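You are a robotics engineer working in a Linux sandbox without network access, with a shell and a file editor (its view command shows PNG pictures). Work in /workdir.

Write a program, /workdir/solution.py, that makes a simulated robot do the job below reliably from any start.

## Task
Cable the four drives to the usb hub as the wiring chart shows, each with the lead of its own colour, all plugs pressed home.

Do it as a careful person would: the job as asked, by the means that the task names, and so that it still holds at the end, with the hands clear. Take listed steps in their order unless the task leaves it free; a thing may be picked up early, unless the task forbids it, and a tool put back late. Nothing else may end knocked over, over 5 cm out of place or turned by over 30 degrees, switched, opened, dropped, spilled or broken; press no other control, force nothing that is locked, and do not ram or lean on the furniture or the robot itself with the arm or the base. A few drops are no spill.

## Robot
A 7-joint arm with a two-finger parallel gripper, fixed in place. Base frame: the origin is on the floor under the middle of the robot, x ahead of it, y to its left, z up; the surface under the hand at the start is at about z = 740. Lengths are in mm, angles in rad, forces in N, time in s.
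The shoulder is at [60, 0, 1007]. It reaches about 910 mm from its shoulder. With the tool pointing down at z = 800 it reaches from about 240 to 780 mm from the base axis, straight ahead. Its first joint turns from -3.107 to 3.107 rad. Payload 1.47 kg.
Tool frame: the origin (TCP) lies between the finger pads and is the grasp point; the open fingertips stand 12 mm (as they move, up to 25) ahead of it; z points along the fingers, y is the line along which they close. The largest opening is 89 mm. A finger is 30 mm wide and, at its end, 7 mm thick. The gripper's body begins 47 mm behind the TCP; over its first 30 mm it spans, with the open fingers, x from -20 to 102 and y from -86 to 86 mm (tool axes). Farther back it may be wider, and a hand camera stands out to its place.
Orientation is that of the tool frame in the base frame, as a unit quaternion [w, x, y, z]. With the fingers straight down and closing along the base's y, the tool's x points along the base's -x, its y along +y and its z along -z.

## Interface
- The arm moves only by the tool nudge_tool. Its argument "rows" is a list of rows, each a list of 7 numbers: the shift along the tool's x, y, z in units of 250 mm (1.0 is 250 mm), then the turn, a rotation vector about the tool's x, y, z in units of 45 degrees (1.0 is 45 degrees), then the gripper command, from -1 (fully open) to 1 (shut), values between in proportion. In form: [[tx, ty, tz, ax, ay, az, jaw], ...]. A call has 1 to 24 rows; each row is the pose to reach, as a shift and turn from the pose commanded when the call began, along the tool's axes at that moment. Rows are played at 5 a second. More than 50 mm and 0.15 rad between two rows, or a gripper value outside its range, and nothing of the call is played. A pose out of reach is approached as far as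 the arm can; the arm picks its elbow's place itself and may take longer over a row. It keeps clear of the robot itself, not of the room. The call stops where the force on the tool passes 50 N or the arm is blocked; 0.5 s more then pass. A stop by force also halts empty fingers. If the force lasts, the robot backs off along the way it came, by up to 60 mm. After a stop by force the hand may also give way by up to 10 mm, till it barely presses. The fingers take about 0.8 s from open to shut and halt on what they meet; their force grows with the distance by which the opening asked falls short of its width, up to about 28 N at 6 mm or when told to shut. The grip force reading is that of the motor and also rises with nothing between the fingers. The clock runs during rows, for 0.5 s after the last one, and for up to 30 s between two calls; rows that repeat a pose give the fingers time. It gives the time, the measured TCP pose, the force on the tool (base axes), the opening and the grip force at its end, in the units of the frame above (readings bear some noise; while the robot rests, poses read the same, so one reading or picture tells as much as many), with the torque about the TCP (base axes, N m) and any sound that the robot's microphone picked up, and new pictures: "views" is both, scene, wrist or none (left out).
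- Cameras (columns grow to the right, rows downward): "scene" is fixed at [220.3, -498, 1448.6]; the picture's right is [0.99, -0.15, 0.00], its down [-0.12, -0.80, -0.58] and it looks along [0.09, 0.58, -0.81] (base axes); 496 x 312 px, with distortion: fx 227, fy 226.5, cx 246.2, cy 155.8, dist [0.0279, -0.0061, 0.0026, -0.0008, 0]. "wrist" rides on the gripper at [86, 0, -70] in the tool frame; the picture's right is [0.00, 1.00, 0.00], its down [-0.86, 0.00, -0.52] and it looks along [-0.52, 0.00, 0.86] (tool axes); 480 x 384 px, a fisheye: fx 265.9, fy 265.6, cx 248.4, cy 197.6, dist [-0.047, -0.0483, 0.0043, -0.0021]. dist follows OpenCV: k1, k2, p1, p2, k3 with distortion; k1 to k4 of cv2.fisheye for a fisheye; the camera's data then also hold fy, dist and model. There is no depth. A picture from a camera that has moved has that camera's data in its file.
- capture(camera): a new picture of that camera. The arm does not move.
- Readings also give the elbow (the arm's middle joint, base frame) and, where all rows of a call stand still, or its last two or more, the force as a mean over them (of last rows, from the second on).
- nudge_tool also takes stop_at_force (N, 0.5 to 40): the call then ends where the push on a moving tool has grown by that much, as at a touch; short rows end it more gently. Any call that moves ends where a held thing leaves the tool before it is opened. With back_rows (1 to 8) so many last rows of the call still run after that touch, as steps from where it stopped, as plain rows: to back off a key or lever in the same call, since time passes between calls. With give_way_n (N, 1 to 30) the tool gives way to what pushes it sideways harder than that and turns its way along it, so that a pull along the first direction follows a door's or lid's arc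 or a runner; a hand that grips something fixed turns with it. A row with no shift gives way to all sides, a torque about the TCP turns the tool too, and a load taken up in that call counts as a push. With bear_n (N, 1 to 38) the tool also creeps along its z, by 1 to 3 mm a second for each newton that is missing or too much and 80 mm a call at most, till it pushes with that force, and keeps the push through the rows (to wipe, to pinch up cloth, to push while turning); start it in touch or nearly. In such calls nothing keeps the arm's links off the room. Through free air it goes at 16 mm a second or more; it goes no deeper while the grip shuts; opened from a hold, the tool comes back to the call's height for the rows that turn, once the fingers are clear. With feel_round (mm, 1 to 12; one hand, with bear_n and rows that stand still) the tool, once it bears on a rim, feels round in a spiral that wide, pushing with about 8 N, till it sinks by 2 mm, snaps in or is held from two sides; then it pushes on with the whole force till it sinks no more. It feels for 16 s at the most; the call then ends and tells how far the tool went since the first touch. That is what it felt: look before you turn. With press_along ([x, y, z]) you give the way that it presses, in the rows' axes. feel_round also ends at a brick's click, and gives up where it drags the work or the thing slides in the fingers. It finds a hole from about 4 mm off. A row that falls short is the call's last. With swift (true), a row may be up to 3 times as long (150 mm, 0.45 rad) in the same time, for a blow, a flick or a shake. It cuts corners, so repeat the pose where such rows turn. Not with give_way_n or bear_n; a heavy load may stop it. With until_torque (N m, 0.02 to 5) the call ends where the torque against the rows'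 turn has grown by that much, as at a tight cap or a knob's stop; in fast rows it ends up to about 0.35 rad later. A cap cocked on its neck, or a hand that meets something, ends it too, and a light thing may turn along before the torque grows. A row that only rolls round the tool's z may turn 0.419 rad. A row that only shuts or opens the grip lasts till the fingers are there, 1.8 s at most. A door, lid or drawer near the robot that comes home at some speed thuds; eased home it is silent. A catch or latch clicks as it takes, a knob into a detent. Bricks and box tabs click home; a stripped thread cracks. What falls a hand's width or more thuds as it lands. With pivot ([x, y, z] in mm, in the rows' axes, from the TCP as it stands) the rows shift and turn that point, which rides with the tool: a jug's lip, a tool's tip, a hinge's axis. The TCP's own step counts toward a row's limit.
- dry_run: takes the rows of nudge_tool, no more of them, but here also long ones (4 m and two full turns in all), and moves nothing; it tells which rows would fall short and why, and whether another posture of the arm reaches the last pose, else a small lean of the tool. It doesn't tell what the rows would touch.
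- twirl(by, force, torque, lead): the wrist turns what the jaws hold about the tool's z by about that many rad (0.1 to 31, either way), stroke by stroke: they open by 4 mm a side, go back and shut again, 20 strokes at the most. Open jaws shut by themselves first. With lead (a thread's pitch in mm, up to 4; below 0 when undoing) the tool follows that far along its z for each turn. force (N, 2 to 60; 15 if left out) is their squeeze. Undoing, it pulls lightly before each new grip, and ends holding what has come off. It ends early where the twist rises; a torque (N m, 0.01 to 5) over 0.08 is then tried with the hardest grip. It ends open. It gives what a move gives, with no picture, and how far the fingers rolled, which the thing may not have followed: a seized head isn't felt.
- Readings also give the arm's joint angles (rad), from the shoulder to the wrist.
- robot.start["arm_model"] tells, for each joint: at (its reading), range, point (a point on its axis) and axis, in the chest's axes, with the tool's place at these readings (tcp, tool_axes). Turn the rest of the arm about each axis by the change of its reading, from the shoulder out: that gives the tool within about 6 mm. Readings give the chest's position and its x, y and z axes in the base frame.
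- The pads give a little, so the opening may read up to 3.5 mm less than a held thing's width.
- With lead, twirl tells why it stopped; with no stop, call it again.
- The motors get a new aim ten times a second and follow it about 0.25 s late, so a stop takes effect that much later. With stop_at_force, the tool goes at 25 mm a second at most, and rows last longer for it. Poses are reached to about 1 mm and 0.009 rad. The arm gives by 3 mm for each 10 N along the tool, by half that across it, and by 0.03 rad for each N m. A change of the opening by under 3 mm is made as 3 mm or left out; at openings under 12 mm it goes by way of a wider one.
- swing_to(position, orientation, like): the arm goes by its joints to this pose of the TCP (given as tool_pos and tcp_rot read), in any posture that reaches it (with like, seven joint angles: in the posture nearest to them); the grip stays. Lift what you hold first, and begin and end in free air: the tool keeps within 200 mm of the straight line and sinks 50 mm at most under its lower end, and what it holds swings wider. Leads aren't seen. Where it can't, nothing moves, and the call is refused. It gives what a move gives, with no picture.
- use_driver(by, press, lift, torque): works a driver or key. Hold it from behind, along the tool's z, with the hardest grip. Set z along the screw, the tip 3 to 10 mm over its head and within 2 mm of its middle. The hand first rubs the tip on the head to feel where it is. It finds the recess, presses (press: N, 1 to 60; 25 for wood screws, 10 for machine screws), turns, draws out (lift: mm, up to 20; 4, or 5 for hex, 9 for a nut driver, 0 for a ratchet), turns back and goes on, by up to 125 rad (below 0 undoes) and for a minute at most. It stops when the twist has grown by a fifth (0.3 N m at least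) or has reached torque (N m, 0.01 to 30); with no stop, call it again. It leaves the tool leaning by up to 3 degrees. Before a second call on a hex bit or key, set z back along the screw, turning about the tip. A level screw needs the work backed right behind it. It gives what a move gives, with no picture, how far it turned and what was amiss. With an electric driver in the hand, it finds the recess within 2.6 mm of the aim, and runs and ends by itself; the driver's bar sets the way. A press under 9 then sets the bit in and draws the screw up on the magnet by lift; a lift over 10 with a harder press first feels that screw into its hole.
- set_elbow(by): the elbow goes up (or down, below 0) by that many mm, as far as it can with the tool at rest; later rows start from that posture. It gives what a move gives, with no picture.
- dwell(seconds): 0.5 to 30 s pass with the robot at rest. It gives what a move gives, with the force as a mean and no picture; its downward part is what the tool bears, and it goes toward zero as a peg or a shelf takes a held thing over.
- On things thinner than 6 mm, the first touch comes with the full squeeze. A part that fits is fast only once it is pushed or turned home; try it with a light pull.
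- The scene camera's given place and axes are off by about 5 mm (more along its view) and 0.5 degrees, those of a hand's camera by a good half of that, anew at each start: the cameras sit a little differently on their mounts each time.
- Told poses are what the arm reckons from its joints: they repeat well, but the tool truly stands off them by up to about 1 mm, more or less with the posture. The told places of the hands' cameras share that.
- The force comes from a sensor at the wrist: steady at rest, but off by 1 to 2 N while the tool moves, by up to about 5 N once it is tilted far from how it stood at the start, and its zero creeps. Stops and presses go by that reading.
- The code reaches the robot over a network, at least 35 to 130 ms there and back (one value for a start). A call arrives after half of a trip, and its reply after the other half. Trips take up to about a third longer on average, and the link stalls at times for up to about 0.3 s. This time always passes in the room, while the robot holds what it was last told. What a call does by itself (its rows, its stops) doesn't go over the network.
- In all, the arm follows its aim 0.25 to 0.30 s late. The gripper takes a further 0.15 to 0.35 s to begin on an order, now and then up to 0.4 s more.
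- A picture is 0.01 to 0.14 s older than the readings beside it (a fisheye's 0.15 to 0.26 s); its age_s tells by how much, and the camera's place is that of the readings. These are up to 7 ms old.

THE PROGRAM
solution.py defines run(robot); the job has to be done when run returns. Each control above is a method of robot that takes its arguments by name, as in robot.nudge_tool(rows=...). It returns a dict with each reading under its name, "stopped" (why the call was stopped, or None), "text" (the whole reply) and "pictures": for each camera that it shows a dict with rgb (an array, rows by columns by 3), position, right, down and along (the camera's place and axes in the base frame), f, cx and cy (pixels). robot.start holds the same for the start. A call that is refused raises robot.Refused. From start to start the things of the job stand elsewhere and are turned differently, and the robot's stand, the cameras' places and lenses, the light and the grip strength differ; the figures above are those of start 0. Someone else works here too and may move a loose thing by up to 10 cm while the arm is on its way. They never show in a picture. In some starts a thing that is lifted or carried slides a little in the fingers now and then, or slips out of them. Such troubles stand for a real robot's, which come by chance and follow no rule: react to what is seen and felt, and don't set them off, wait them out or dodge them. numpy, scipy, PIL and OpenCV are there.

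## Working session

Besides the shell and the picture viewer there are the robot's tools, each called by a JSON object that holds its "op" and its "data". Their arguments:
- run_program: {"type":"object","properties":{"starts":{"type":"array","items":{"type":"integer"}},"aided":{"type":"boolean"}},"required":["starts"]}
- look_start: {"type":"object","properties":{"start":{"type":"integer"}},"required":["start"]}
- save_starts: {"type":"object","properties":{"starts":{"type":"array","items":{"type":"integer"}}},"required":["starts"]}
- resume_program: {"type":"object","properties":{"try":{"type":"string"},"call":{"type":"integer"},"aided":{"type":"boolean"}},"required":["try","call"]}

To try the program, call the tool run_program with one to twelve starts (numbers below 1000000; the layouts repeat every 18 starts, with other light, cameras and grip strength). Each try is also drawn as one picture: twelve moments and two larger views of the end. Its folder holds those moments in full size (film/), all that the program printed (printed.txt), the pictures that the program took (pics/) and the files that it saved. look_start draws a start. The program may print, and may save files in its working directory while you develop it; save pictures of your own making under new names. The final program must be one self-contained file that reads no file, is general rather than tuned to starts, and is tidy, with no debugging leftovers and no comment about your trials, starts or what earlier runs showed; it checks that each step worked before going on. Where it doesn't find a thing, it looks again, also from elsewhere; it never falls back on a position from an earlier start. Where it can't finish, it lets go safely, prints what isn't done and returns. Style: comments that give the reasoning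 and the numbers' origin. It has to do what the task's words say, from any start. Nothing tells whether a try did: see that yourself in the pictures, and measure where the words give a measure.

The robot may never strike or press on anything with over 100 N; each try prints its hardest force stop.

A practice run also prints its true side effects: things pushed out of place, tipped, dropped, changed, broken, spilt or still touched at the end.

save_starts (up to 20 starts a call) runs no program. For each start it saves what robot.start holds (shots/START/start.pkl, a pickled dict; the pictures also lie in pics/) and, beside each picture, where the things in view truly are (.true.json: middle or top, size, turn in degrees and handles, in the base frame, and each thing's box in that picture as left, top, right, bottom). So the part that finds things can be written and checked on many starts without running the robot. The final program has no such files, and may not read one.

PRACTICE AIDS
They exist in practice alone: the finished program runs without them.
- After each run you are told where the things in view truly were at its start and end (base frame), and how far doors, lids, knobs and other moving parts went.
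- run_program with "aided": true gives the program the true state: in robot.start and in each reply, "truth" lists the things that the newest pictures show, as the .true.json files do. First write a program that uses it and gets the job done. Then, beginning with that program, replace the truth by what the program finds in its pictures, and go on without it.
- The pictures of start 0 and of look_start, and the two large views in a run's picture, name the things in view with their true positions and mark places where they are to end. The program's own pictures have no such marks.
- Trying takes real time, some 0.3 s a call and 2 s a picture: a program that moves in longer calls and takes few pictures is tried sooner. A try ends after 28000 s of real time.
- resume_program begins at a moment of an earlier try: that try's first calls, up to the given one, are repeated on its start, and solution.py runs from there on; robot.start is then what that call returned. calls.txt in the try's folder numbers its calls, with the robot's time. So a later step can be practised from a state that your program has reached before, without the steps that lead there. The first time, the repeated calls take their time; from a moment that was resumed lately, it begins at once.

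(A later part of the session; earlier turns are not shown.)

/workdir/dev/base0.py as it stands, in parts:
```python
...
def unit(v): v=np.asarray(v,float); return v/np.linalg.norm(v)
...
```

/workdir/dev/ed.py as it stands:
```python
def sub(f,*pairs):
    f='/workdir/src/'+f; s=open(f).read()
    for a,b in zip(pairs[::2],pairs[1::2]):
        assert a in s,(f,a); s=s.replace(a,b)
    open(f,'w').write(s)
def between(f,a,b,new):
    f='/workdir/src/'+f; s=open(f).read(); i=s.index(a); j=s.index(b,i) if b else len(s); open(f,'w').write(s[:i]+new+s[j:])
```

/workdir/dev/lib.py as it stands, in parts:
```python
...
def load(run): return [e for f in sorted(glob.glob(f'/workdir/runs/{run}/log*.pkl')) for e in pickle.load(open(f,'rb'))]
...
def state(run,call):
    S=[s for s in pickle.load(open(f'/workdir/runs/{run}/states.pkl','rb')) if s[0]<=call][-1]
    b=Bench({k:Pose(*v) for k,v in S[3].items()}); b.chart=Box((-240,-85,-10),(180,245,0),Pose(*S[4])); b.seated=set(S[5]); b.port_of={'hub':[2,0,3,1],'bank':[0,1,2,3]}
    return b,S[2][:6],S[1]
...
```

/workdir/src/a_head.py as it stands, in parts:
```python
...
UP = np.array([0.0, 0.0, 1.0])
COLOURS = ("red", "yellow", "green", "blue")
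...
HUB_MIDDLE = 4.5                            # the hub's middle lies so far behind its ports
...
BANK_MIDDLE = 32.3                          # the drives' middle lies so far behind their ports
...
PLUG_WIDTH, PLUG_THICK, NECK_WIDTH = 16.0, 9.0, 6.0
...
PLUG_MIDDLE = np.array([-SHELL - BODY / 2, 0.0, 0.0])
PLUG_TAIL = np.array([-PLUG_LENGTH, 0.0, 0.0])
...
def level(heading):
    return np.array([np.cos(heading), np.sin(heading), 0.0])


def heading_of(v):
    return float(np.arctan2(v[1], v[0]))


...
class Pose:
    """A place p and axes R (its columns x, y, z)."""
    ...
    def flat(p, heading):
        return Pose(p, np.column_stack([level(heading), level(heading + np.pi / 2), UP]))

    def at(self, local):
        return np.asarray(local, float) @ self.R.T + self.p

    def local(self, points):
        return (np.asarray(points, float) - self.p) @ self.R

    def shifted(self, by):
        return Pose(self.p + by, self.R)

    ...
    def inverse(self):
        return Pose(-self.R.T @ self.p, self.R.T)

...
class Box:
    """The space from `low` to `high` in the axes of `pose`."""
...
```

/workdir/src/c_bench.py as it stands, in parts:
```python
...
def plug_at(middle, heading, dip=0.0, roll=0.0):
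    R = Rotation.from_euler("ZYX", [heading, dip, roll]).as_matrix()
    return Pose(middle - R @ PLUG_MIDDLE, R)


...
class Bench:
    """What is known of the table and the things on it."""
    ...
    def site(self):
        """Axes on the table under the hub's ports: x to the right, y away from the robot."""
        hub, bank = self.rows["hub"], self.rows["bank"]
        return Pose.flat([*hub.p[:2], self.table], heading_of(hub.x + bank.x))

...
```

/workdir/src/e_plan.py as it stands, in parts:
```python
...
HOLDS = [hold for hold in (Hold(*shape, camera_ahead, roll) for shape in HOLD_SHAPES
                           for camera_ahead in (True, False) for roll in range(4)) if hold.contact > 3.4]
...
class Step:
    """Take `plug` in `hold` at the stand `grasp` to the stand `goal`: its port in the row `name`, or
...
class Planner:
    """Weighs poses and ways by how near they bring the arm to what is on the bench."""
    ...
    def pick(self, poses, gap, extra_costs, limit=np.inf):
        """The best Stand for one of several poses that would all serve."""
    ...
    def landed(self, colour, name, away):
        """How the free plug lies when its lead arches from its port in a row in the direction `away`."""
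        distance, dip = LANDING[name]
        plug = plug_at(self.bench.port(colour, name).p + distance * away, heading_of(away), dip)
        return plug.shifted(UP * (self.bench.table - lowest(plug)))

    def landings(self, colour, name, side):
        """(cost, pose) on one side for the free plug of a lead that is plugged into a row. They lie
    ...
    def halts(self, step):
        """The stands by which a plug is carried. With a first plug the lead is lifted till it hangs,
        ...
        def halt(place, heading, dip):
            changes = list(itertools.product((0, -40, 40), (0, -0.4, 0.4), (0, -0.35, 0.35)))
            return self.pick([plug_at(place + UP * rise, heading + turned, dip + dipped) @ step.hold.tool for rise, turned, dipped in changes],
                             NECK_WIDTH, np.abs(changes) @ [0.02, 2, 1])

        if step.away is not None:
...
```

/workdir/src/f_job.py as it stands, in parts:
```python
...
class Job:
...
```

```bash
cd /workdir && python3 - <<'E'
import glob,re,numpy as np
for f in sorted(glob.glob('runs/02[67]*/dbg.txt')):
    L=open(f).read().split('\n'); cur=None
    for i,l in enumerate(L):
        if ' DO ' in l: cur=' '.join(l.split()[:5]); first=True
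        if ' touch ' in l and 'free' in l and first:
            first=False
            seq=[]
            for m in L[i+1:i+30]:
                if 'sink' in m: w=m.split(); seq.append(f"{w[1]}:{w[3]}"+('!' if 'True' in m else ''))
                elif 'twist' in m: seq.append('t'+m.split()[-1].replace('0.','.'))
                else: break
            print(f[5:16].replace('_start','_'),cur,re.sub(' +',' ',re.search(r'touch (\[.*?\])',l)[1]),' '.join(seq)[:130])
E
cat runs/027*/trace.txt | grep -oE "gap=[0-9.]+" | sort | uniq -c | sort -k2.5n | awk '{split($2,a,"="); if (a[2]<10) printf "%s:%s ", a[2], $1}'
```

```text
026_0/ [65] DO yellow bank N58/4a0 [ 0.2 0.7 -0.9] 12:3.5 22:8.4!
026_0/ [143] DO yellow hub N38/20a0 [ 0.2 0.5 -1.7] 12:3.0 22:7.6!
026_0/ [193] DO blue hub N58/4a0 [-0.1 -0.1 -0.5] 12:2.5 22:5.1 32:10.5!
026_0/ [270] DO blue bank N52/4a0 [ 0.7 0.1 -2.4] 12:3.0 22:6.3!
026_0/ [432] DO red hub N58/8a0 [-0.1 0.5 -0.2] 12:2.9 22:5.3 32:10.0!
026_0/ [536] DO red bank B40/7a3 [-0.1 0.4 -0.9] 12:2.0 22:6.9!
026_0/ [642] DO green hub N58/4a0 [-0.1 0.8 3.7] 12:5.2 22:13.0!
026_0/ [943] DO green bank N45/21a0 [-0. 0.6 -0.6] 12:1.6 22:2.0 32:8.7!
026_5/ [65] DO blue hub N58/4a0 [ 0.6 0.5 -1.7] 12:2.9 22:8.3!
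026_5/ [142] DO blue bank N22/15a0 [-0.3 -0.2 -1.6] 12:2.5 22:8.5!
026_5/ [197] DO yellow bank N45/4a0 [-0.2 0.3 -1.3] 12:3.0 22:9.5!
026_5/ [283] DO yellow hub N0/4b0 [ 0. -0.2 0.1] 12:0.3 t.12 12:0.4 t-.24 12:0.7 t.36 12:0.8 t-.48 12:1.4 22:1.7
026_5/ [462] DO yellow hub N60/24a3 [ 0.3 0.4 -0.7] 12:1.6 22:9.4!
026_5/ [568] DO red hub N58/4a0 [0.1 0.3 3.3] 12:4.9 22:8.6 32:14.4!
026_5/ [645] DO red bank N45/21a2 [ 0.3 0.2 -0.2] 12:0.1 t.12 12:-0.1 t-.24 12:0.3 t.36 12:0.5 t-.48 12:0.8
026_5/ [1044] DO red bank N60/24a2 [-0.6 0.4 -0.5] 12:2.1 22:7.6!
026_5/ [1141] DO green hub N58/4a0 [0.3 1. 2.8] 12:5.9 22:11.6!
026_5/ [1242] DO green bank B50/7a3 [-0.1 0.1 -1.4] 12:1.9 22:4.3 32:8.8!
027_1/ [65] DO blue hub N58/4a0 [-0.4 0.5 -2. ] 12:0.9 22:8.2!
027_1/ [146] DO blue bank N45/4a0 [ 0.1 -0.4 -1.8] 12:0.5 t.12 12:1.4 22:5.5 32:9.8!
027_1/ [514] DO red hub N45/4a0 [0.8 0.4 2.6] 12:4.4 22:4.4 32:9.0 42:13.2!
027_1/ [594] DO red bank N58/4a0 [-0.6 0.7 -1.8] 12:1.6 22:9.0!
027_1/ [654] DO yellow hub N45/4a0 [-0.6 -0.3 -0.2] 12:0.3 t.12 12:2.8 22:4.9 32:10.2!
027_1/ [744] DO yellow bank N45/4a0 [ 0.1 0.3 -1.8] 12:2.1 22:2.8 32:10.2!
027_10 [109] DO yellow bank N58/4a0 [ 0.1 0.2 -1.6] 12:3.4 22:9.8!
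027_10 [253] DO yellow hub N22/15a3 [ 0.2 -0.2 -2.4] 12:0.2 t.12 12:1.2 t-.24 12:1.4 22:2.0 32:9.2!
027_10 [459] DO red hub N52/4a0 [ 0. -0.1 -0.8] 12:0.3 t.12 12:0.3 t-.24 12:0.7 t.36 12:2.8 22:3.0 32:2.8
027_11 [64] DO blue hub N58/4a0 [-0.2 0.3 -0.4] 12:0.2 t.12 12:0.2 t-.24 12:0.3 t.36 12:2.6 22:3.4 32:9.7!
027_11 [191] DO blue bank N52/4a0 [ 0.3 0.2 -1.2] 12:2.5 22:9.0!
027_11 [245] DO yellow bank N52/4a0 [-0.2 0.2 -1.8] 12:3.4 22:7.8!
027_11 [319] DO yellow hub N38/20a3 [ 0.2 0.2 -1.1] 12:1.6 22:7.6!
027_11 [375] DO green hub N45/4a0 [-0.2 0.2 -1.9] 12:3.5 22:7.8!
027_11 [462] DO green bank N38/20a0 [ 0. -0.3 -0.8] 12:-0.1 t.12 12:-0.1 t-.24 12:3.9 22:8.8!
027_11 [564] DO red hub N58/4a0 [-0.5 -0.2 2.8] 12:3.8 22:4.3 32:4.4 42:4.6 t.12 12:7.0 22:7.1 32:13.1!
027_11 [675] DO red bank N45/4a0 [ 0.1 0. -1.5] 12:0.2 t.12 12:3.6 22:8.6!
027_14 [214] DO yellow bank N48/8a0 [ 0.2 -0.2 -1. ] 12:0.0 t.12 12:1.8 22:8.4!
027_14 [296] DO yellow hub N45/21a0 [-0.3 0.6 -0.6] 12:0.2 t.12 12:0.3 t-.24 12:1.9 22:2.5 32:8.8!
027_14 [355] DO blue hub N58/4a0 [-0.7 0.4 -0.4] 12:0.2 t.12 12:0.2 t-.24 12:0.1 t.36 12:0.6 t-.48 12:0.7
027_14 [451] DO blue bank N15/12a0 [-0.3 -0.3 -1.3] 12:1.0 22:7.1!
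027_14 [557] DO red hub N52/4a0 [-0. -0.5 3.6] 12:7.2 22:9.0 32:13.7!
027_14 [642] DO red bank N0/4a0 [-0.1 0.3 1.8] 12:1.8 22:4.6 32:12.9!
027_14 [753] DO green hub N45/4a0 [ 0.4 -0.6 -0.5] 12:3.6 22:8.7!
027_14 [831] DO green bank N58/4a0 [-0.2 1.2 -0.3] 12:0.2 t.12 12:0.4 t-.24 12:0.8 t.36 12:0.8 t-.48 12:1.2
027_16 [63] DO blue hub N58/4a0 [-0.2 -0.1 -1. ] 12:2.4 22:4.4 32:10.4!
027_16 [142] DO blue bank N45/4a0 [-0.1 0.4 -0.7] 12:1.1 22:1.8 32:2.3 t.12 12:2.8 t-.24 12:3.3 22:4.8
027_16 [224] DO blue bank N38/20a0 [-0.1 0. -1.6] 12:0.5 t.12 12:0.5 t-.24 12:3.6 22:8.0!
027_16 [285] DO green hub N58/4a0 [ 0. 0.3 -1. ] 12:2.0 22:5.5 32:9.7!
027_16 [397] DO green bank N52/4a0 [-0.5 0.3 -2. ] 12:1.2 22:5.1 32:9.8!
027_16 [455] DO yellow bank N58/4a0 [-0.1 0.5 -0.9] 12:2.3 22:5.2 32:10.6!
027_16 [533] DO yellow hub N30/18a0 [-0.1 0.1 -0.9] 12:2.9 22:9.5!
027_16 [629] DO red hub N58/4a0 [-0.8 0.2 -0.8] 12:0.4 t.12 12:0.7 t-.24 12:2.0 22:2.1
027_16 [815] DO red hub N52/4a0 [-0.2 0.4 -0.9] 12:2.5 22:3.0 32:9.8!
027_16 [901] DO red bank B15/4a0 [-0.3 -0.3 1.1] 12:4.2 22:9.4!
027_6/ [62] DO blue hub N58/4a0 [-0.5 0.2 -1. ] 12:4.0 22:8.4!
027_6/ [136] DO blue bank N45/4a0 [ 0.3 -0. -1.4] 12:0.5 t.12 12:2.2 22:8.5!
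027_6/ [190] DO yellow bank N52/4a0 [-0.2 0.1 -1.3] 12:0.5 t.12 12:4.3 22:9.0!
027_6/ [271] DO yellow hub N38/20a0 [-0.2 -0.1 -2.6] 12:2.7 22:7.0!
027_6/ [408] DO red hub N52/4a0 [0.1 0.8 5.1] 12:6.2 22:9.5 32:14.9!
027_6/ [486] DO red bank N45/4a0 [-0.1 -0.4 -1.1] 12:0.2 t.12 12:0.2 t-.24 12:0.3 t.36 12:0.7 t.12 12:0.8
027_6/ [626] DO red bank N58/4a3 [-0.2 0.2 -1.2] 12:0.9 22:1.4 t.12 12:3.7 22:4.2 32:4.5 42:4.7 t-.24 12:3.7 t.36 12:5.6 22:5.9 32:6.1
027_6/ [846] DO red bank N58/8a3 [-0.1 0.2 -1.1] 12:1.7 22:2.3 32:3.8 42:4.3 t.12 12:4.6 t-.24 12:3.3 t.36 12:4.8 t-.48 12:3.6
027_6/ [1011] DO red bank N58/4a3 [-0.3 0.2 -0.6] 12:2.2 22:2.8 32:9.1!
027_6/ [1111] DO green hub N45/4a0 [ 0.2 -0.2 -0.9] 12:0.3 t.12 12:0.3 t-.24 12:2.7 22:3.1 32:3.5 t.36 12:2.5 t-.48 12:3.2
027_6/ [1269] DO green bank N58/8a0 [ 0.2 0.2 -1.3] 12:0.3 t.12 12:2.2 22:2.4 32:8.9!
4.0:1 3.5:2 3.6:2 4.4:2 8.7:2 9.1:3 4.8:4 4.9:4 9.2:6 5.1:7 3.7:9 0.0:14 2.8:28 3.2:30 3.1:33 5.5:169 5.6:177 6.0:230 6.1:371 5.9:736 
```

```bash
cd /workdir && cat > dev/pecks.py <<'E'
import glob,re,sys
run,a,b=sys.argv[1],int(sys.argv[2]) if len(sys.argv)>2 else 0,int(sys.argv[3]) if len(sys.argv)>3 else 99999
for f in sorted(glob.glob(f'/workdir/runs/{run}/dbg.txt')):
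    print('==',f.split('/')[-2],end='')
    for l in open(f):
        if not l.startswith('[') or not a<=int(l[1:l.index(']')])<=b: continue
        l=re.sub(r'\[ ','[',re.sub(' +',' ',l.strip())); w=l.split()
        if ' DO ' in l and 'Stage' not in l and 'Fetch' not in l: print('\n'+' '.join(w[:5]),end='')
        elif ' peck ' in l: print(f"\n  {w[0]} ({w[2]},{w[3]})",end='')
        elif ' touch ' in l and 'free' in l: print(' T'+re.search(r'touch (\[.*?\])',l)[1],end='')
        elif 'sink' in l: F=re.search(r'\[(-?[\d.]+) (-?[\d.]+) (-?[\d.]+)',l[8:]); print(f" {float(F[3]):.0f}:{w[3]}"+(f"<{float(F[1]):.0f},{float(F[2]):.0f}>" if max(abs(float(F[1])),abs(float(F[2])))>3.4 else '')+('!' if 'True' in l else ''),end='')
        elif 'twist' in l: print(' t'+w[-1].replace('0.','.'),end='')
        elif w[1].startswith('true'): print(' |',' '.join(w[1:]),end='')
    print()
E
python3 dev/pecks.py 027_start6 626 1200; python3 dev/pecks.py 027_start10 459 600;  python3 dev/pecks.py 027_start16 629 800; python3 dev/pecks.py 027_start16 142 200; python3 dev/pecks.py 026_start5 283 1000
```

```text
== 027_start6
[626] DO red bank N58/4a3
  [658] (0,0) T[-0.2 0.2 -1.2] 12:0.9 22:1.4 t.12 11:3.7 21:4.2 31:4.5<0,-4> 41:4.7<0,-6> t-.24 12:3.7<1,-4> t.36 12:5.6 22:5.9<-0,-6> 28:6.1<-0,-9> | true[-9.4 0.3 -1.6] tilt4 yaw-9
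  [693] (2.2,0) T[-0.3 0.2 -2.3] 13:0.6<-0,-4> t.12 12:0.7<-1,-4> t-.24 12:0.9 | true[-8.4 -2.6 1.1] tilt10 yaw-34
  [705] (-2.2,0) T[0.5 -0.5 -2.1] 11:0.4 t.12 11:0.5<-1,-4> t-.24 12:0.8 | true[-8.4 -1.1 -1.7] tilt9 yaw-35
  [716] (0,-2) T[-0. 0.4 -2.5] 11:0.6 t.12 12:0.6 t-.24 11:0.6 | true[-7.4 -4. 1.1] tilt11 yaw-36
  [729] (0,2) T[0.2 -0.3 -2.5] 11:0.4 t.12 11:0.5 t-.24 12:0.6 | true[-8.4 0.2 1.2] tilt12 yaw-36
  [741] (0,0) T[-0.3 0. -2.7] 11:0.4 t.12 11:0.5 t-.24 12:0.6 t.36 14:0.4<-2,-4> t-.48 11:0.8 t.6 15:0.9<-3,-4> t-.72 12:0.4 | true[-7.4 -1.2 -0.3] tilt10 yaw-51
[846] DO red bank N58/8a3
  [878] (0,0) T[-0.1 0.2 -1.1] 11:1.7 22:2.3 32:3.8 42:4.3<2,-6> t.12 12:4.6 t-.24 12:3.3 t.36 12:4.8 t-.48 11:3.6 | true[-10.4 3.1 -1.9] tilt13 yaw-33
  [908] (2.2,0) T[0.4 0.3 -3.3] 12:0.6 t.12 12:1.0 t-.24 11:1.2 | true[-9.4 0.2 2.2] tilt19 yaw-36
  [921] (-2.2,0) T[0.1 -0.2 -3.3] 12:0.9 23:1.7<-4,-1> t.12 11:1.6 t-.24 11:1.6 | true[-9.4 1.7 -2. ] tilt21 yaw-41
  [940] (0,-2) T[-0.2 0.1 -4.4] 11:0.7 t.12 13:0.8 t-.24 11:0.8 | true[-9.4 -3.4 2.8] tilt24 yaw-45
  [953] (0,2) T[-0.4 -0.1 -4.5] 11:2.5 18:4.0<-4,5> | true[-6.4 8.1 -2.5] tilt8 yaw-54
  [965] (0,0)
[1011] DO red bank N58/4a3
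  [1041] (0,0) T[-0.3 0.2 -0.6] 11:2.2 21:2.8 23:9.1!
[1111] DO green hub N45/4a0
  [1149] (0,0) T[0.2 -0.2 -0.9] 12:0.3 t.12 12:0.3 t-.24 15:2.7 23:3.1<1,-4> 34:3.5<2,-6> t.36 12:2.5 t-.48 12:3.2 | true[-7.4 1.7 -1.2] tilt2 yaw-9
  [1170] (2.2,0) T[0.2 0.6 -1.2] 13:0.2 t.12 13:0.5 t-.24 11:4.0 16:9.3!
== 027_start10
[459] DO red hub N52/4a0
  [501] (0,0) T[0. -0.1 -0.8] 14:0.3 t.12 12:0.3 t-.24 11:0.7 t.36 15:2.8 21:3.0<-2,-4> 33:2.8<-4,-7> | true[-6.5 1.2 -1.4] tilt5 yaw-6
  [518] (2.2,0) T[-0. -0.3 -1.5] 13:0.4 t.12 12:0.5 t-.24 15:0.4 | true[-7.5 0.3 1.6] tilt10 yaw-29
  [531] (-2.2,0) T[-0.2 0.5 -2.1] 13:0.2 t.12 13:0.4 t-.24 11:0.7 | true[-7.5 -1. -1.7] tilt9 yaw-29
  [541] (0,-2) T[-0.1 0.3 -2.2] 12:0.4 t.12 12:0.8 t-.24 13:0.7 | true[-8.5 -1.9 1.3] tilt14 yaw-28
  [551] (0,2) T[0.4 -0. -2.6] 12:0.7 t.12 12:1.1 t-.24 12:1.0 | true[-9.5 2.8 3.3] tilt18 yaw-28
  [563] (0,0) T[0.1 0.2 -3.6] 13:1.6 21:3.1<-8,1> | true[-10.5 1.4 3.6] tilt28 yaw-22
== 027_start16
[629] DO red hub N58/4a0
  [682] (0,0) T[-0.8 0.2 -0.8] 12:0.4 t.12 14:0.7 t-.24 11:2.0 19:2.1<4,-5> | true[-6.5 1.2 -0.2] tilt1 yaw10
  [693] (2.2,0) T[0. 0.2 -1.7] 15:0.6 t.12 15:0.7 t-.24 14:2.8 22:3.1<1,-5> 33:3.1<3,-8> | true[-8.5 1.2 -0.2] tilt1 yaw4
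  [708] (-2.2,0) T[0. -0.5 -1.9] 13:0.3<2,-4> t.12 13:0.3 t-.24 13:0.3<2,-4> | true[-7.5 0.2 -3.1] tilt4 yaw6
  [720] (0,-2) T[0.1 0.5 -2. ] 11:0.4 t.12 13:0.3 t-.24 12:0.1 | true[-7.5 -0.8 -3.1] tilt3 yaw7
  [730] (0,2) T[-0.2 0.1 -1.9] 11:0.2<1,-4> t.12 11:0.1 t-.24 11:0.1 | true[-8.5 2.2 -3.2] tilt5 yaw9
  [739] (0,0) T[0.4 0.4 -2.1] 13:0.2<2,-4> t.12 12:0.5 t-.24 12:0.5 t.36 12:0.6 t-.48 14:1.0 t.6 13:1.3 23:2.0 32:3.9<8,4> | true[-9.5 4.1 -5.2] tilt18 yaw40
== 027_start16
[142] DO blue bank N45/4a0
  [166] (0,0) T[-0.1 0.4 -0.7] 12:1.1 22:1.8<1,4> 33:2.3<3,5> t.12 13:2.8 t-.24 11:3.3<1,4> 21:4.8<2,8> | true[-6.5 12.8 -5.1] tilt10 yaw-23
  [185] (2.2,0)
== 026_start5
[283] DO yellow hub N0/4b0
  [310] (0,0) T[0. -0.2 0.1] 14:0.3 t.12 14:0.4 t-.24 11:0.7 t.36 11:0.8 t-.48 13:1.4 23:1.7<-4,1> | true[-7.4 0.1 -0.7] tilt8 yaw8
  [325] (-2.2,0) T[-0.1 -0.2 -1.2] 12:0.5 t.12 12:1.2 t-.24 12:2.2 21:3.2 32:3.7 43:3.9<-3,-5> | true[-8.4 0.8 -1.4] tilt5 yaw10
  [343] (2.2,0) T[0.3 0.3 -2.6] 13:0.2 t.12 12:0.3 t-.24 12:0.4 | true[-8.4 1. 1.4] tilt6 yaw11
  [355] (0,-2) T[-0. -0.1 -2.5] 13:0.2 t.12 13:0.1 t-.24 12:0.6 | true[-8.4 -2. 0.2] tilt5 yaw12
  [365] (0,2) T[-0.4 -0.3 -2.5] 13:0.4 t.12 12:0.6 t-.24 12:1.5<1,-4> 24:2.0<2,-8> | true[-8.4 1.5 -0.8] tilt3 yaw12
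  [378] (0,0) T[0.1 0.2 -2.3] 15:0.8 t.12 14:1.0 t-.24 14:2.4 24:2.5<4,-4> 34:2.7<3,-6> t.36 13:1.1 t-.48 13:3.7 23:3.9 31:4.1<-2,-4> 42:4.1<-2,-6> t.6 11:1.7 t-.72 13:4.0<-4,-2> | true[-9.4 0.1 -0.7] tilt4 yaw-3
  [404] (-4.5,0) T[0.3 0. -2.6] 13:0.2 | true[-8.4 -0.2 -4.9] tilt3 yaw19
  [413] (4.5,0) T[0.2 -0.1 -2.9] 12:0.2 | true[-8.4 0.2 0.8] tilt3 yaw19
[462] DO yellow hub N60/24a3
  [486] (0,0) T[0.3 0.4 -0.7] 11:1.6 17:9.4!
[568] DO red hub N58/4a0
  [605] (0,0) T[0.1 0.3 3.3] 15:4.9 23:8.6 25:14.4!
[645] DO red bank N45/21a2
  [671] (0,0) T[0.3 0.2 -0.2] 13:0.1 t.12 12:-0.1 t-.24 12:0.3 t.36 11:0.5 t-.48 14:0.8 | true[-6.4 0.5 2.7] tilt1 yaw-36
  [685] (-2.2,0) T[-0.4 -0. -0.9] 12:0.9 22:1.1 t.12 13:1.7 23:2.1<-0,-4> 32:3.7<0,-6> 40:3.8<0,-9> | true[-7.4 1.9 1.4] tilt2 yaw-7
  [704] (2.2,0) T[0.4 0.4 -2.7] 12:-0.2 t.12 14:0.0 t-.24 12:-0.1 | true[-8.4 -0.3 4.8] tilt3 yaw-23
  [714] (0,-2) T[-0.1 -0.2 -2.7] 13:0.0<0,-4> t.12 13:0.0<-0,-4> t-.24 15:0.1<-0,-4> | true[-8.4 -1.6 2. ] tilt2 yaw-25
  [724] (0,2) T[-0.2 0.2 -2.7] 13:0.1 t.12 13:0.1<1,-4> t-.24 13:0.0 | true[-7.4 3.3 2.8] tilt3 yaw-25
  [734] (0,0) T[0.2 0.2 -2.7] 13:0.0 t.12 13:0.3 t-.24 13:0.2 t.36 11:0.2 t-.48 13:0.3 t.6 12:0.5 t-.72 13:0.4 | true[-8.4 -0.3 4.8] tilt7 yaw-41
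  [750] (-4.5,0) T[0.1 0.4 -2.6] 13:0.1 | true[-8.4 0.5 1.3] tilt5 yaw-21
  [760] (4.5,0) T[-0.3 -0.3 -3.5] 13:0.2 | true[-8.4 -0.3 7.7] tilt12 yaw-21
```

```bash
cd /workdir && awk '$1>=686 && $1<=712' runs/027_start10/trace.txt | sed -E 's/T=\[[^]]*\]//' | cut -c1-200; awk '{n=substr($1,2)+0} n>=667 && n<=706' runs/027_start10/dbg.txt | grep -E "route|carry|DO|TROUB" | cut -c1-200; head -8 runs/027_start10/dbg.txt | cut -c1-200; python3 - <<'E'
import pickle,numpy as np
s=pickle.load(open('/workdir/runs/027_start10/start.pkl','rb')); print(s['arm_model']['range'], s['chest position'])
E
```

```text
686 nudge t=1080.4 p=[124.9, 628.2, 795.1] F=[-0.6, -1.1, -0.6]  gap=5.9 q=[1.9, 0.8, -0.2, 2.1, 0.5, -0.7, 0.1]  
687 nudge t=1084.2 p=[99.9, 630.4, 866.1] F=[-1.2, -1.1, -0.5]  gap=5.9 q=[2.0, 0.6, -0.3, 2.2, 0.6, -0.6, -0.1]  
688 nudge t=1087.7 p=[75.6, 633.4, 937.4] F=[-0.7, -0.7, -0.6]  gap=5.9 q=[2.1, 0.4, -0.4, 2.2, 0.8, -0.3, -0.2]  
689 nudge t=1090.3 p=[71.4, 617.9, 983.6] F=[-0.8, -0.9, -0.7]  gap=5.9 q=[2.1, 0.2, -0.5, 2.2, 0.7, 0.0, -0.2]  
690 nudge t=1092.8 p=[66.3, 602.8, 1029.8] F=[-0.8, -0.3, -0.8]  gap=5.9 q=[2.2, 0.0, -0.6, 2.1, 0.4, 0.4, 0.0]  
691 nudge t=1095.4 p=[61.0, 587.3, 1075.9] F=[-0.5, -0.4, -1.0]  gap=5.9 q=[2.2, -0.0, -0.6, 2.0, 0.1, 0.7, 0.4]  
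692 nudge t=1097.9 p=[56.7, 570.9, 1121.8] F=[-0.4, -0.6, -0.8]  gap=5.9 q=[2.2, -0.0, -0.5, 1.8, -0.3, 1.0, 0.8]  
693 nudge t=1102.8 p=[50.0, 538.8, 1223.9] F=[-0.3, -0.5, -0.3]  gap=5.9 q=[2.2, 0.0, -0.4, 1.4, -0.5, 1.4, 1.1]  
695 nudge t=1107.4 p=[115.6, 462.4, 1224.2] F=[-0.1, -1.0, -0.3]  gap=5.9 q=[2.3, -0.2, -0.6, 1.6, -0.5, 1.6, 1.0]  
696 nudge t=1112.0 p=[180.5, 386.9, 1225.2] F=[0.0, -0.3, -0.2]  gap=5.9 q=[2.2, -0.4, -0.6, 1.7, -0.5, 1.7, 0.9]  
697 nudge t=1116.5 p=[245.9, 310.9, 1227.0] F=[-0.2, -0.6, -0.6]  gap=5.9 q=[2.2, -0.6, -0.6, 1.7, -0.5, 1.8, 0.8]  
698 nudge t=1121.1 p=[311.3, 235.6, 1227.1] F=[0.1, -0.5, -0.5]  gap=5.9 q=[2.1, -0.8, -0.6, 1.8, -0.6, 1.9, 0.7]  
700 nudge t=1122.7 p=[323.4, 241.1, 1207.6] F=[0.0, 0.5, -0.7]  gap=5.9 q=[2.2, -0.8, -0.7, 1.7, -0.6, 1.9, 0.3]  
701 nudge t=1124.2 p=[336.6, 248.6, 1189.9] F=[-0.5, -0.1, -0.2]  gap=5.9 q=[2.3, -1.0, -0.8, 1.7, -0.7, 1.9, 0.0]  
702 nudge t=1125.7 p=[349.6, 255.8, 1171.1] F=[0.4, -0.5, -0.4]  gap=5.9 q=[2.4, -1.1, -0.8, 1.8, -0.7, 1.8, -0.2]  
703 nudge t=1127.2 p=[361.9, 263.4, 1153.8] F=[0.1, -0.7, -0.6]  gap=5.9 q=[2.4, -1.3, -0.8, 1.9, -0.8, 1.7, -0.5]  
705 nudge t=1129.6 p=[364.2, 258.5, 1183.9] F=[-0.3, 0.0, -0.7]  gap=5.9 q=[2.4, -1.3, -0.8, 1.8, -0.7, 1.8, -0.5]  
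707 nudge t=1131.1 p=[364.5, 257.7, 1183.8] F=[-0.4, -0.1, -0.4]  gap=22.0 q=[2.4, -1.3, -0.8, 1.8, -0.7, 1.8, -0.5] thud, thud 
[667] DO green bank N58/4a0 direct 3.7 way -1
[668]   route [[-219.0, -28.0, 152.0], [-224.0, 43.0, 123.0]] [ 7 16] 44 [74.]
[686]   route [[-256.0, 70.0, 197.0], [-221.0, 17.0, 382.0]] [ 2 16] 41 [142.]
[694]   carry [-199.   -9.  483.] [([-198.0, -63.0, 194.0], 5)]
[699]   carry [201.   2. 487.] [([203.0, -58.0, 206.0], 5)]
[704]   carry [211.  59. 413.] [([257.0, 46.0, 122.0], 5)]
[705] TROUBLE no free way was found for the arm no free way was found for the arm
[4] scores [0.91, 0.84, 0.87]
[26]   route [[-4.0, -15.0, 122.0], [4.0, -6.0, 103.0]] [ 9 20] 12 [86.]
[48] calibrated [-2.2  0.5  2.5 -3.9  4.9 -2. ] 0.35 rise 0.5
[48] chart [[0.6000000238418579, 0.7599999904632568, 0.8399999737739563, 0.5699999928474426], [0.800000011920929, 0.7300000190734863, 0.75, 0.5600000023841858], [0.699999988079071, 0.5799999833106995,
[62] SURVEY t 67.5 hub [186.6 392.8 788.5] -55.4 bank [298.2 479.2 830.5] []
[62]     r [142. -43.   4.] h-82 err[-0.3  0.3  1. ] tdip0 dip-0 roll0 | [103. 264.   4.] h96 err[-0.  -1.3  1. ] tdip0 dip-0 roll0
[62]     y [-181.  -45.    4.] h-77 err[-0.  -0.1  1. ] tdip0 dip-0 roll0 | [-253.  256.    4.] h104 err[-0.5 -0.5  1. ] tdip0 dip-0 roll0
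[62]     g [-103.  274.    4.] h86 err[-0.1 -0.6  1. ] tdip0 dip-0 roll0 | [-128.  -34.    4.] h-95 err[-1.1 -0.3  1. ] tdip0 dip-0 roll0
[[-3.05433, 3.05433], [-2.02458, 2.05949], [-3.05433, 3.05433], [-0.05236, 3.15905], [-3.05433, 3.05433], [-1.65806, 3.10669], [-3.05433, 3.05433]] [0.2, -0.0, 1007.0]
```

```bash
cd /workdir && ls shots | head -30; ls shots/1 shots/1/pics; ls runs/*/states.pkl | sed 's/.*_start//; s/\/.*//' | sort -n | uniq | tr '\n' ' '; python3 -c "
import json;d=json.load(open('/workdir/shots/1/pics/000_scene.true.json'));print(str(d)[:1500])"
```

```text
0
1
10
11
12
13
14
15
16
17
2
3
4
5
6
7
8
9
shots/1:
pics
start.pkl

shots/1/pics:
000_scene.json
000_scene.png
000_scene.true.json
000_wrist.json
000_wrist.png
000_wrist.true.json
0 1 2 3 4 5 6 7 8 9 10 11 14 16 17 {'time_s': 0.0, 'things': [{'name': 'red usb lead', 'centre': [414.0, 427.0, 743.0], 'corners': [[311.0, 340.0, 744.0], [499.0, 531.0, 744.0], [499.0, 531.0, 744.0], [311.0, 340.0, 744.0]], 'top_z': 745.0, 'box': [203, 173, 220, 246]}, {'name': 'red usb plug', 'centre': [297.0, 325.0, 744.0], 'size': [16.0, 9.0, 44.0], 'yaw': -44.0, 'tilt': 90, 'foot_top_z': [740.0, 749.0], 'box': [219, 164, 223, 174]}, {'name': 'red usb plug', 'centre': [513.0, 546.0, 744.0], 'size': [16.0, 9.0, 44.0], 'yaw': -44.0, 'tilt': 90, 'foot_top_z': [740.0, 749.0], 'box': [200, 246, 206, 261]}, {'name': 'yellow usb lead', 'centre': [169.0, 659.0, 743.0], 'corners': [[278.0, 738.0, 744.0], [278.0, 738.0, 744.0], [77.0, 560.0, 744.0], [77.0, 560.0, 744.0]], 'top_z': 745.0, 'box': [294, 181, 307, 257]}, {'name': 'yellow usb plug', 'centre': [62.0, 546.0, 744.0], 'size': [16.0, 9.0, 44.0], 'yaw': -48.0, 'tilt': 90, 'foot_top_z': [740.0, 749.0], 'box': [298, 172, 302, 182]}, {'name': 'yellow usb plug', 'centre':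 [293.0, 752.0, 744.0], 'size': [16.0, 9.0, 44.0], 'yaw': -48.0, 'tilt': 90, 'foot_top_z': [740.0, 749.0], 'box': [292, 257, 297, 272]}, {'name': 'green usb lead', 'centre': [234.0, 591.0, 743.0], 'corners': [[173.0, 475.0, 744.0], [319.0, 700.0, 744.0], [319.0, 700.0, 744.0], [173.0, 475.0, 744.0]], 'top_z': 745.0, 'box': [267, 179, 278, 254]}, {'name': 'green usb plug', 'centre': [162.0, 458.0, 744.0], 'size': [16.0, 9.0, 44.0], 'yaw': -33.0, 'tilt': 90, 'foot_top_z': [740.0, 749.0], 'box': [264
```

```bash
cd /workdir && python3 -c "
import json;d=json.load(open('/workdir/shots/1/pics/000_scene.true.json'))
for t in d['things']:
    if 'usb plug' not in t['name'] and 'lead' not in t['name']: print({k:t[k] for k in t if k in('name','centre','yaw','size')})" | cut -c1-200
cat > dev/lay18.py <<'E'
# benches for all 18 layouts from the saved truth
exec(open('/workdir/dev/lib.py').read())
import json
def layout(n):
    T=json.load(open(f'/workdir/shots/{n}/pics/000_scene.true.json'))['things']; st=pickle.load(open(f'/workdir/shots/{n}/start.pkl','rb'))
    hub=[t for t in T if t['name']=='usb hub'][0]; bank=[t for t in T if 'drive' in t['name'] and t.get('size',[0])[0]>150][0]
    H=Pose.flat([*hub['centre'][:2],788],np.radians(hub['yaw'])); B=Pose.flat([*bank['centre'][:2],830],np.radians(bank['yaw']))
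    if H.y@(B.p-H.p)<0: H=Pose(H.p,H.R*[-1,-1,1])
    if B.y@(B.p-H.p)<0: B=Pose(B.p,B.R*[-1,-1,1])
    b=Bench({'hub':H.shifted(-H.y*HUB_MIDDLE),'bank':B.shifted(-B.y*BANK_MIDDLE)})
    b0,_,_=state('027_start1',100); b.chart=Box((-240,-85,-10),(180,245,0),b.site@(b0.site.inverse()@b0.chart.pose)); b.port_of=b0.port_of
    for c in range(4):
        P=[np.array(t['centre']) for t in T if t['name']==COLOURS[c]+' usb plug']; Y=[t['yaw'] for t in T if t['name']==COLOURS[c]+' usb plug']
        if len(P)<2: b.cables[c]=np.array([P[0]] if P else [b.site.at([400,0,0])]); continue
        for p,q,y in zip(P,P[::-1],Y):
            h=np.radians(y+90); h+=np.pi*(level(h)@(p-q)<0); b.plugs[c].append(plug_at([*p[:2],744.5],h))
        b.cables[c]=np.linspace(*[p.at(PLUG_TAIL) for p in b.plugs[c]],150)
    class R: start=st
    j=Job(R); j.bench=b; j.planner=Planner(j.kinematics,b); return j
E
cat > dev/t20.py <<'E'
exec(open('/workdir/dev/lay18.py').read())
for n in range(18):
    j=layout(n); b=j.bench; out=[]
    for c,name,side in itertools.product(range(4),('hub','bank'),(1,-1)):
        ok=''
        for hn in ('N45/4a0','N58/4a0'):
            h=[x for x in HOLDS if x.name==hn][0]
            away=level(heading_of(min(j.planner.landings(c,name,side),key=lambda l:l[0])[1].x))
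            s=Step(0,c,plug=plug_at(b.site.at([200*side,200,4]),0),hold=h,name=name,away=away)
            try: ok+=f"{min(9,max(x.cost for x in j.planner.halts(s))):.0f}"
            except Trouble: ok+='X'
        out.append(f"{COLOURS[c][0]}{name[0]}{'LR'[side>0]}{ok}")
    print(n,b.site.local(j.kinematics.shoulder).round(),' '.join(sorted(out,key=lambda s:s[2])),flush=True)
E
export OMP_NUM_THREADS=1; time python3 dev/t20.py
```

```text
{'name': 'door lever', 'centre': [-307.0, 644.0, 1021.0]}
{'name': 'usb hub', 'centre': [268.0, 484.0, 764.0], 'size': [176.0, 90.0, 48.0], 'yaw': -47.0}
0 [ 169. -320.  267.] rhL00 rbL11 yhL12 ybL01 ghL00 gbL00 bhL02 bbL00 rhR01 rbR01 yhR11 ybR01 ghR01 gbR01 bhR01 bbR01Traceback (most recent call last):
  File "/workdir/dev/t20.py", line 3, in <module>
    j=layout(n); b=j.bench; out=[]
  File "<string>", line 6, in layout
IndexError: list index out of range

real	0m2.405s
user	0m2.275s
sys	0m0.052s
```

```bash
cd /workdir && python3 - <<'E'
s=open('dev/lay18.py').read()
s=s.replace("""bank=[t for t in T if 'drive' in t['name'] and t.get('size',[0])[0]>150][0]""","""bank=([t for t in T if 'drive' in t['name'] and t.get('size',[0])[0]>150] or [dict(yaw=hub['yaw'],centre=hub['centre']+136*level(np.radians(hub['yaw']+90)))])[0]""")
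open('dev/lay18.py','w').write(s)
E
export OMP_NUM_THREADS=1; time python3 dev/t20.py
```

```text
0 [ 169. -320.  267.] rhL00 rbL11 yhL12 ybL01 ghL00 gbL00 bhL02 bbL00 rhR01 rbR01 yhR11 ybR01 ghR01 gbR01 bhR01 bbR01
1 [ 212. -478.  267.] rhLXX rbLXX yhLXX ybLXX ghL2X gbLXX bhLXX bbL33 rhR00 rbR00 yhR00 ybR00 ghR00 gbR00 bhR00 bbR00
2 [ 179. -374.  267.] rhL13 rbL2X yhL2X ybL12 ghL01 gbL11 bhL12 bbL01 rhR00 rbR00 yhR00 ybR00 ghR00 gbR00 bhR00 bbR00
3 [  95. -461.  267.] rhL12 rbL33 yhL2X ybL22 ghL12 gbL11 bhL12 bbL11 rhR00 rbR00 yhR00 ybR00 ghR00 gbR00 bhR00 bbR00
4 [  66. -309.  267.] rhL00 rbL00 yhL00 ybL00 ghL00 gbL00 bhL00 bbL00 rhR00 rbR00 yhR00 ybR00 ghR00 gbR00 bhR00 bbR00
5 [ 106. -379.  267.] rhL00 rbL11 yhL02 ybL01 ghL00 gbL00 bhL01 bbL00 rhR00 rbR00 yhR00 ybR00 ghR00 gbR00 bhR00 bbR00Traceback (most recent call last):
  File "/workdir/dev/t20.py", line 3, in <module>
    j=layout(n); b=j.bench; out=[]
  File "<string>", line 6, in layout
IndexError: list index out of range

real	0m11.960s
user	0m11.910s
sys	0m0.044s
```

```bash
cd /workdir && python3 - <<'E'
s=open('dev/lay18.py').read()
s=s.replace("""T=json.load(open(f'/workdir/shots/{n}/pics/000_scene.true.json'))['things'];""","""T=json.load(open(f'/workdir/shots/{n}/pics/000_scene.true.json'))['things']
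    for f in glob.glob(f'/workdir/runs/02[2-8]_start{n}/states.pkl')[:1]:
        r=Pose(*pickle.load(open(f,'rb'))[0][3]['hub']); T.append(dict(name='usb hub',centre=r.at([0,HUB_MIDDLE,0]),yaw=np.degrees(heading_of(r.x))))
    pass;""")
open('dev/lay18.py','w').write(s)
s=open('dev/t20.py').read().replace("    j=layout(n); b","    try: j=layout(n)\n    except IndexError: continue\n    b").replace('range(18)','map(int,sys.argv[1:])')
open('dev/t20.py','w').write(s)
E
export OMP_NUM_THREADS=1; time python3 dev/t20.py $(seq 6 17)
```

```text
6 [ 138. -437.  267.] rhL00 rbLXX yhL2X ybL22 ghL01 gbL21 bhL2X bbL11 rhR00 rbR00 yhR00 ybR00 ghR00 gbR00 bhR00 bbR00
7 [  65. -312.  267.] rhL00 rbL00 yhL00 ybL00 ghL00 gbL00 bhL00 bbL00 rhR00 rbR00 yhR10 ybR00 ghR00 gbR00 bhR00 bbR00
8 [ 143. -476.  267.] rhL01 rbLXX yhLXX ybL32 ghL12 gbL22 bhLXX bbL11 rhR00 rbR00 yhR00 ybR00 ghR00 gbR00 bhR00 bbR00
10 [ 250. -324.  267.] rhL01 rbL3X yhLXX ybL23 ghL12 gbL12 bhL2X bbL01 rhR11 rbR00 yhR00 ybR00 ghR00 gbR00 bhR00 bbR00
11 [ 162. -306.  267.] rhL00 rbL01 yhL02 ybL00 ghL00 gbL00 bhL01 bbL00 rhR01 rbR01 yhR11 ybR01 ghR01 gbR01 bhR01 bbR01
13 [  87. -304.  267.] rhL00 rbL00 yhL00 ybL00 ghL00 gbL00 bhL00 bbL00 rhR00 rbR00 yhR00 ybR00 ghR00 gbR00 bhR00 bbR00
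14 [ -15. -293.  267.] rhL10 rbL00 yhL00 ybL00 ghL11 gbL00 bhL00 bbL00 rhR00 rbR00 yhR11 ybR00 ghR00 gbR00 bhR00 bbR00
15 [ 176. -376.  267.] rhL01 rbL23 yhL2X ybL12 ghL01 gbL11 bhL12 bbL01 rhR00 rbR00 yhR00 ybR00 ghR00 gbR00 bhR00 bbR00
16 [ 181. -296.  267.] rhL01 rbL12 yhL12 ybL01 ghL00 gbL00 bhL01 bbL00 rhR01 rbR01 yhR12 ybR01 ghR01 gbR01 bhR01 bbR01
real	0m17.872s
user	0m17.792s
sys	0m0.060s
```

```bash
cd /workdir && cp -r src /tmp/src_027 && python3 - <<'E'
exec(open('dev/ed.py').read())
sub('e_plan.py','''            changes = list(itertools.product((0, -40, 40), (0, -0.4, 0.4), (0, -0.35, 0.35)))
            return self.pick([plug_at(place + UP * rise, heading + turned, dip + dipped) @ step.hold.tool for rise, turned, dipped in changes],
                             NECK_WIDTH, np.abs(changes) @ [0.02, 2, 1])
''','''            home = unit((self.kinematics.shoulder - place) * [1, 1, 0])
            changes = list(itertools.product((0, -40, 40), (0, 45, 90), (0, -0.4, 0.4, -0.8, 0.8), (0, -0.35, 0.35, 0.7)))
            return self.pick([plug_at(place + UP * rise + home * nearer, heading + turned, dip + dipped) @ step.hold.tool
                              for rise, nearer, turned, dipped in changes], NECK_WIDTH, np.abs(changes) @ [0.02, 0.03, 2, 1])
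''')
E
cat > dev/t21.py <<'E'
exec(open('/workdir/dev/lay18.py').read())
for n in map(int,sys.argv[1:]):
    j=layout(n); b=j.bench
    for c,name,side in [(1,'hub',-1),(1,'bank',-1),(0,'bank',-1),(2,'hub',-1)]:
        for hn in ('N58/4a0',):
            h=[x for x in HOLDS if x.name==hn][0]
            away=level(heading_of(min(j.planner.landings(c,name,side),key=lambda l:l[0])[1].x))
            s=Step(0,c,plug=plug_at(b.site.at([200*side,200,4]),0),hold=h,name=name,away=away); t=time.time()
            print(n,COLOURS[c],name,hn,b.site.local(j.planner.landed(c,name,away).p).round(),round(np.degrees(heading_of(-away@b.site.R))),end=': ')
            try:
                for x in j.planner.halts(s):
                    p=x.pose@h.plug; print(b.site.local(p.at(PLUG_MIDDLE)).round().astype(int),f"h{np.degrees(heading_of(-np.cross(UP,p.y)@b.site.R)):.0f} d{np.arcsin(-p.x[2]):.2f} c{x.cost:.1f}",end=' | ')
            except Trouble: print('X',end='')
            print(round(time.time()-t,1))
E
export OMP_NUM_THREADS=1; python3 dev/t21.py 1 8 10
```

```text
1 yellow hub N58/4a0 [-324.    0.    2.] 0: [-200   10  450] h90 d0.45 c0.4 | [-251  -31  340] h0 d1.20 c3.8 | [-283    0  295] h-0 d1.40 c0.9 | [-183    0  200] h0 d1.00 c0.0 | 0.2
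1 yellow bank N58/4a0 [-229.   55.    2.] 14: [-200   10  450] h90 d0.45 c0.4 | [-191   65  380] h60 d0.15 c2.7 | [-191   65  295] h-9 d1.40 c1.5 | [-94  90 200] h14 d1.00 c0.3 | 0.2
1 red bank N58/4a0 [-271.   55.    2.] 14: [-200   10  450] h90 d0.45 c0.4 | [-204   30  380] h60 d0.15 c3.9 | [-233   65  295] h-9 d1.40 c2.0 | [-136   90  200] h14 d1.35 c0.5 | 0.2
1 green hub N58/4a0 [-198.   -0.    2.] 0: [-200   10  450] h90 d0.45 c0.4 | [-157    0  380] h0 d1.20 c1.6 | [-157    0  295] h0 d1.05 c0.6 | [-57   0 200] h0 d1.00 c0.0 | 0.2
8 yellow hub N58/4a0 [-324.   -0.    2.] 0: [-200   10  450] h90 d0.45 c0.0 | [-283    0  340] h0 d1.20 c2.5 | [-283    0  295] h0 d1.40 c0.7 | [-183    0  200] h0 d1.00 c0.0 | 0.2
8 yellow bank N58/4a0 [-223.   54.    2.] 18: [-200   10  450] h90 d0.45 c0.0 | [-185   66  380] h64 d0.50 c1.9 | [-185   66  295] h18 d1.40 c1.2 | [-90  97 200] h18 d1.00 c0.0 | 0.2
8 red bank N58/4a0 [-265.   54.    2.] 18: [-200   10  450] h90 d0.45 c0.0 | [-227   66  380] h64 d0.15 c2.2 | [-227   66  295] h-5 d1.40 c1.5 | [-132   97  200] h18 d1.00 c0.1 | 0.2
8 green hub N58/4a0 [-198.   -0.    2.] 0: [-200   10  450] h90 d0.45 c0.0 | [-157    0  380] h0 d1.20 c0.8 | [-157    0  295] h0 d1.05 c0.4 | [-57   0 200] h0 d1.00 c0.0 | 0.2
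10 yellow hub N58/4a0 [-324.   -0.    2.] 0: [-200   10  450] h90 d0.45 c0.1 | [-283    0  380] h0 d1.20 c1.7 | [-283    0  295] h0 d1.40 c0.7 | [-183    0  200] h0 d1.00 c0.0 | 0.3
10 yellow bank N58/4a0 [-229.   55.    2.] 14: [-200   10  450] h90 d0.45 c0.1 | [-191   65  380] h14 d1.20 c1.2 | [-191   65  295] h14 d1.05 c0.4 | [-94  90 200] h14 d1.00 c0.0 | 0.2
10 red bank N58/4a0 [-271.   55.    2.] 14: [-200   10  450] h90 d0.45 c0.1 | [-233   65  340] h14 d1.20 c2.0 | [-233   65  295] h14 d1.40 c0.7 | [-136   90  200] h14 d1.00 c0.0 | 0.2
10 green hub N58/4a0 [-190.   65.    2.] -14: [-200   10  450] h90 d0.45 c0.1 | [-150   55  380] h-14 d1.20 c0.7 | [-150   55  295] h-14 d1.05 c0.4 | [-53  30 200] h-14 d1.00 c0.0 | 0.3
```

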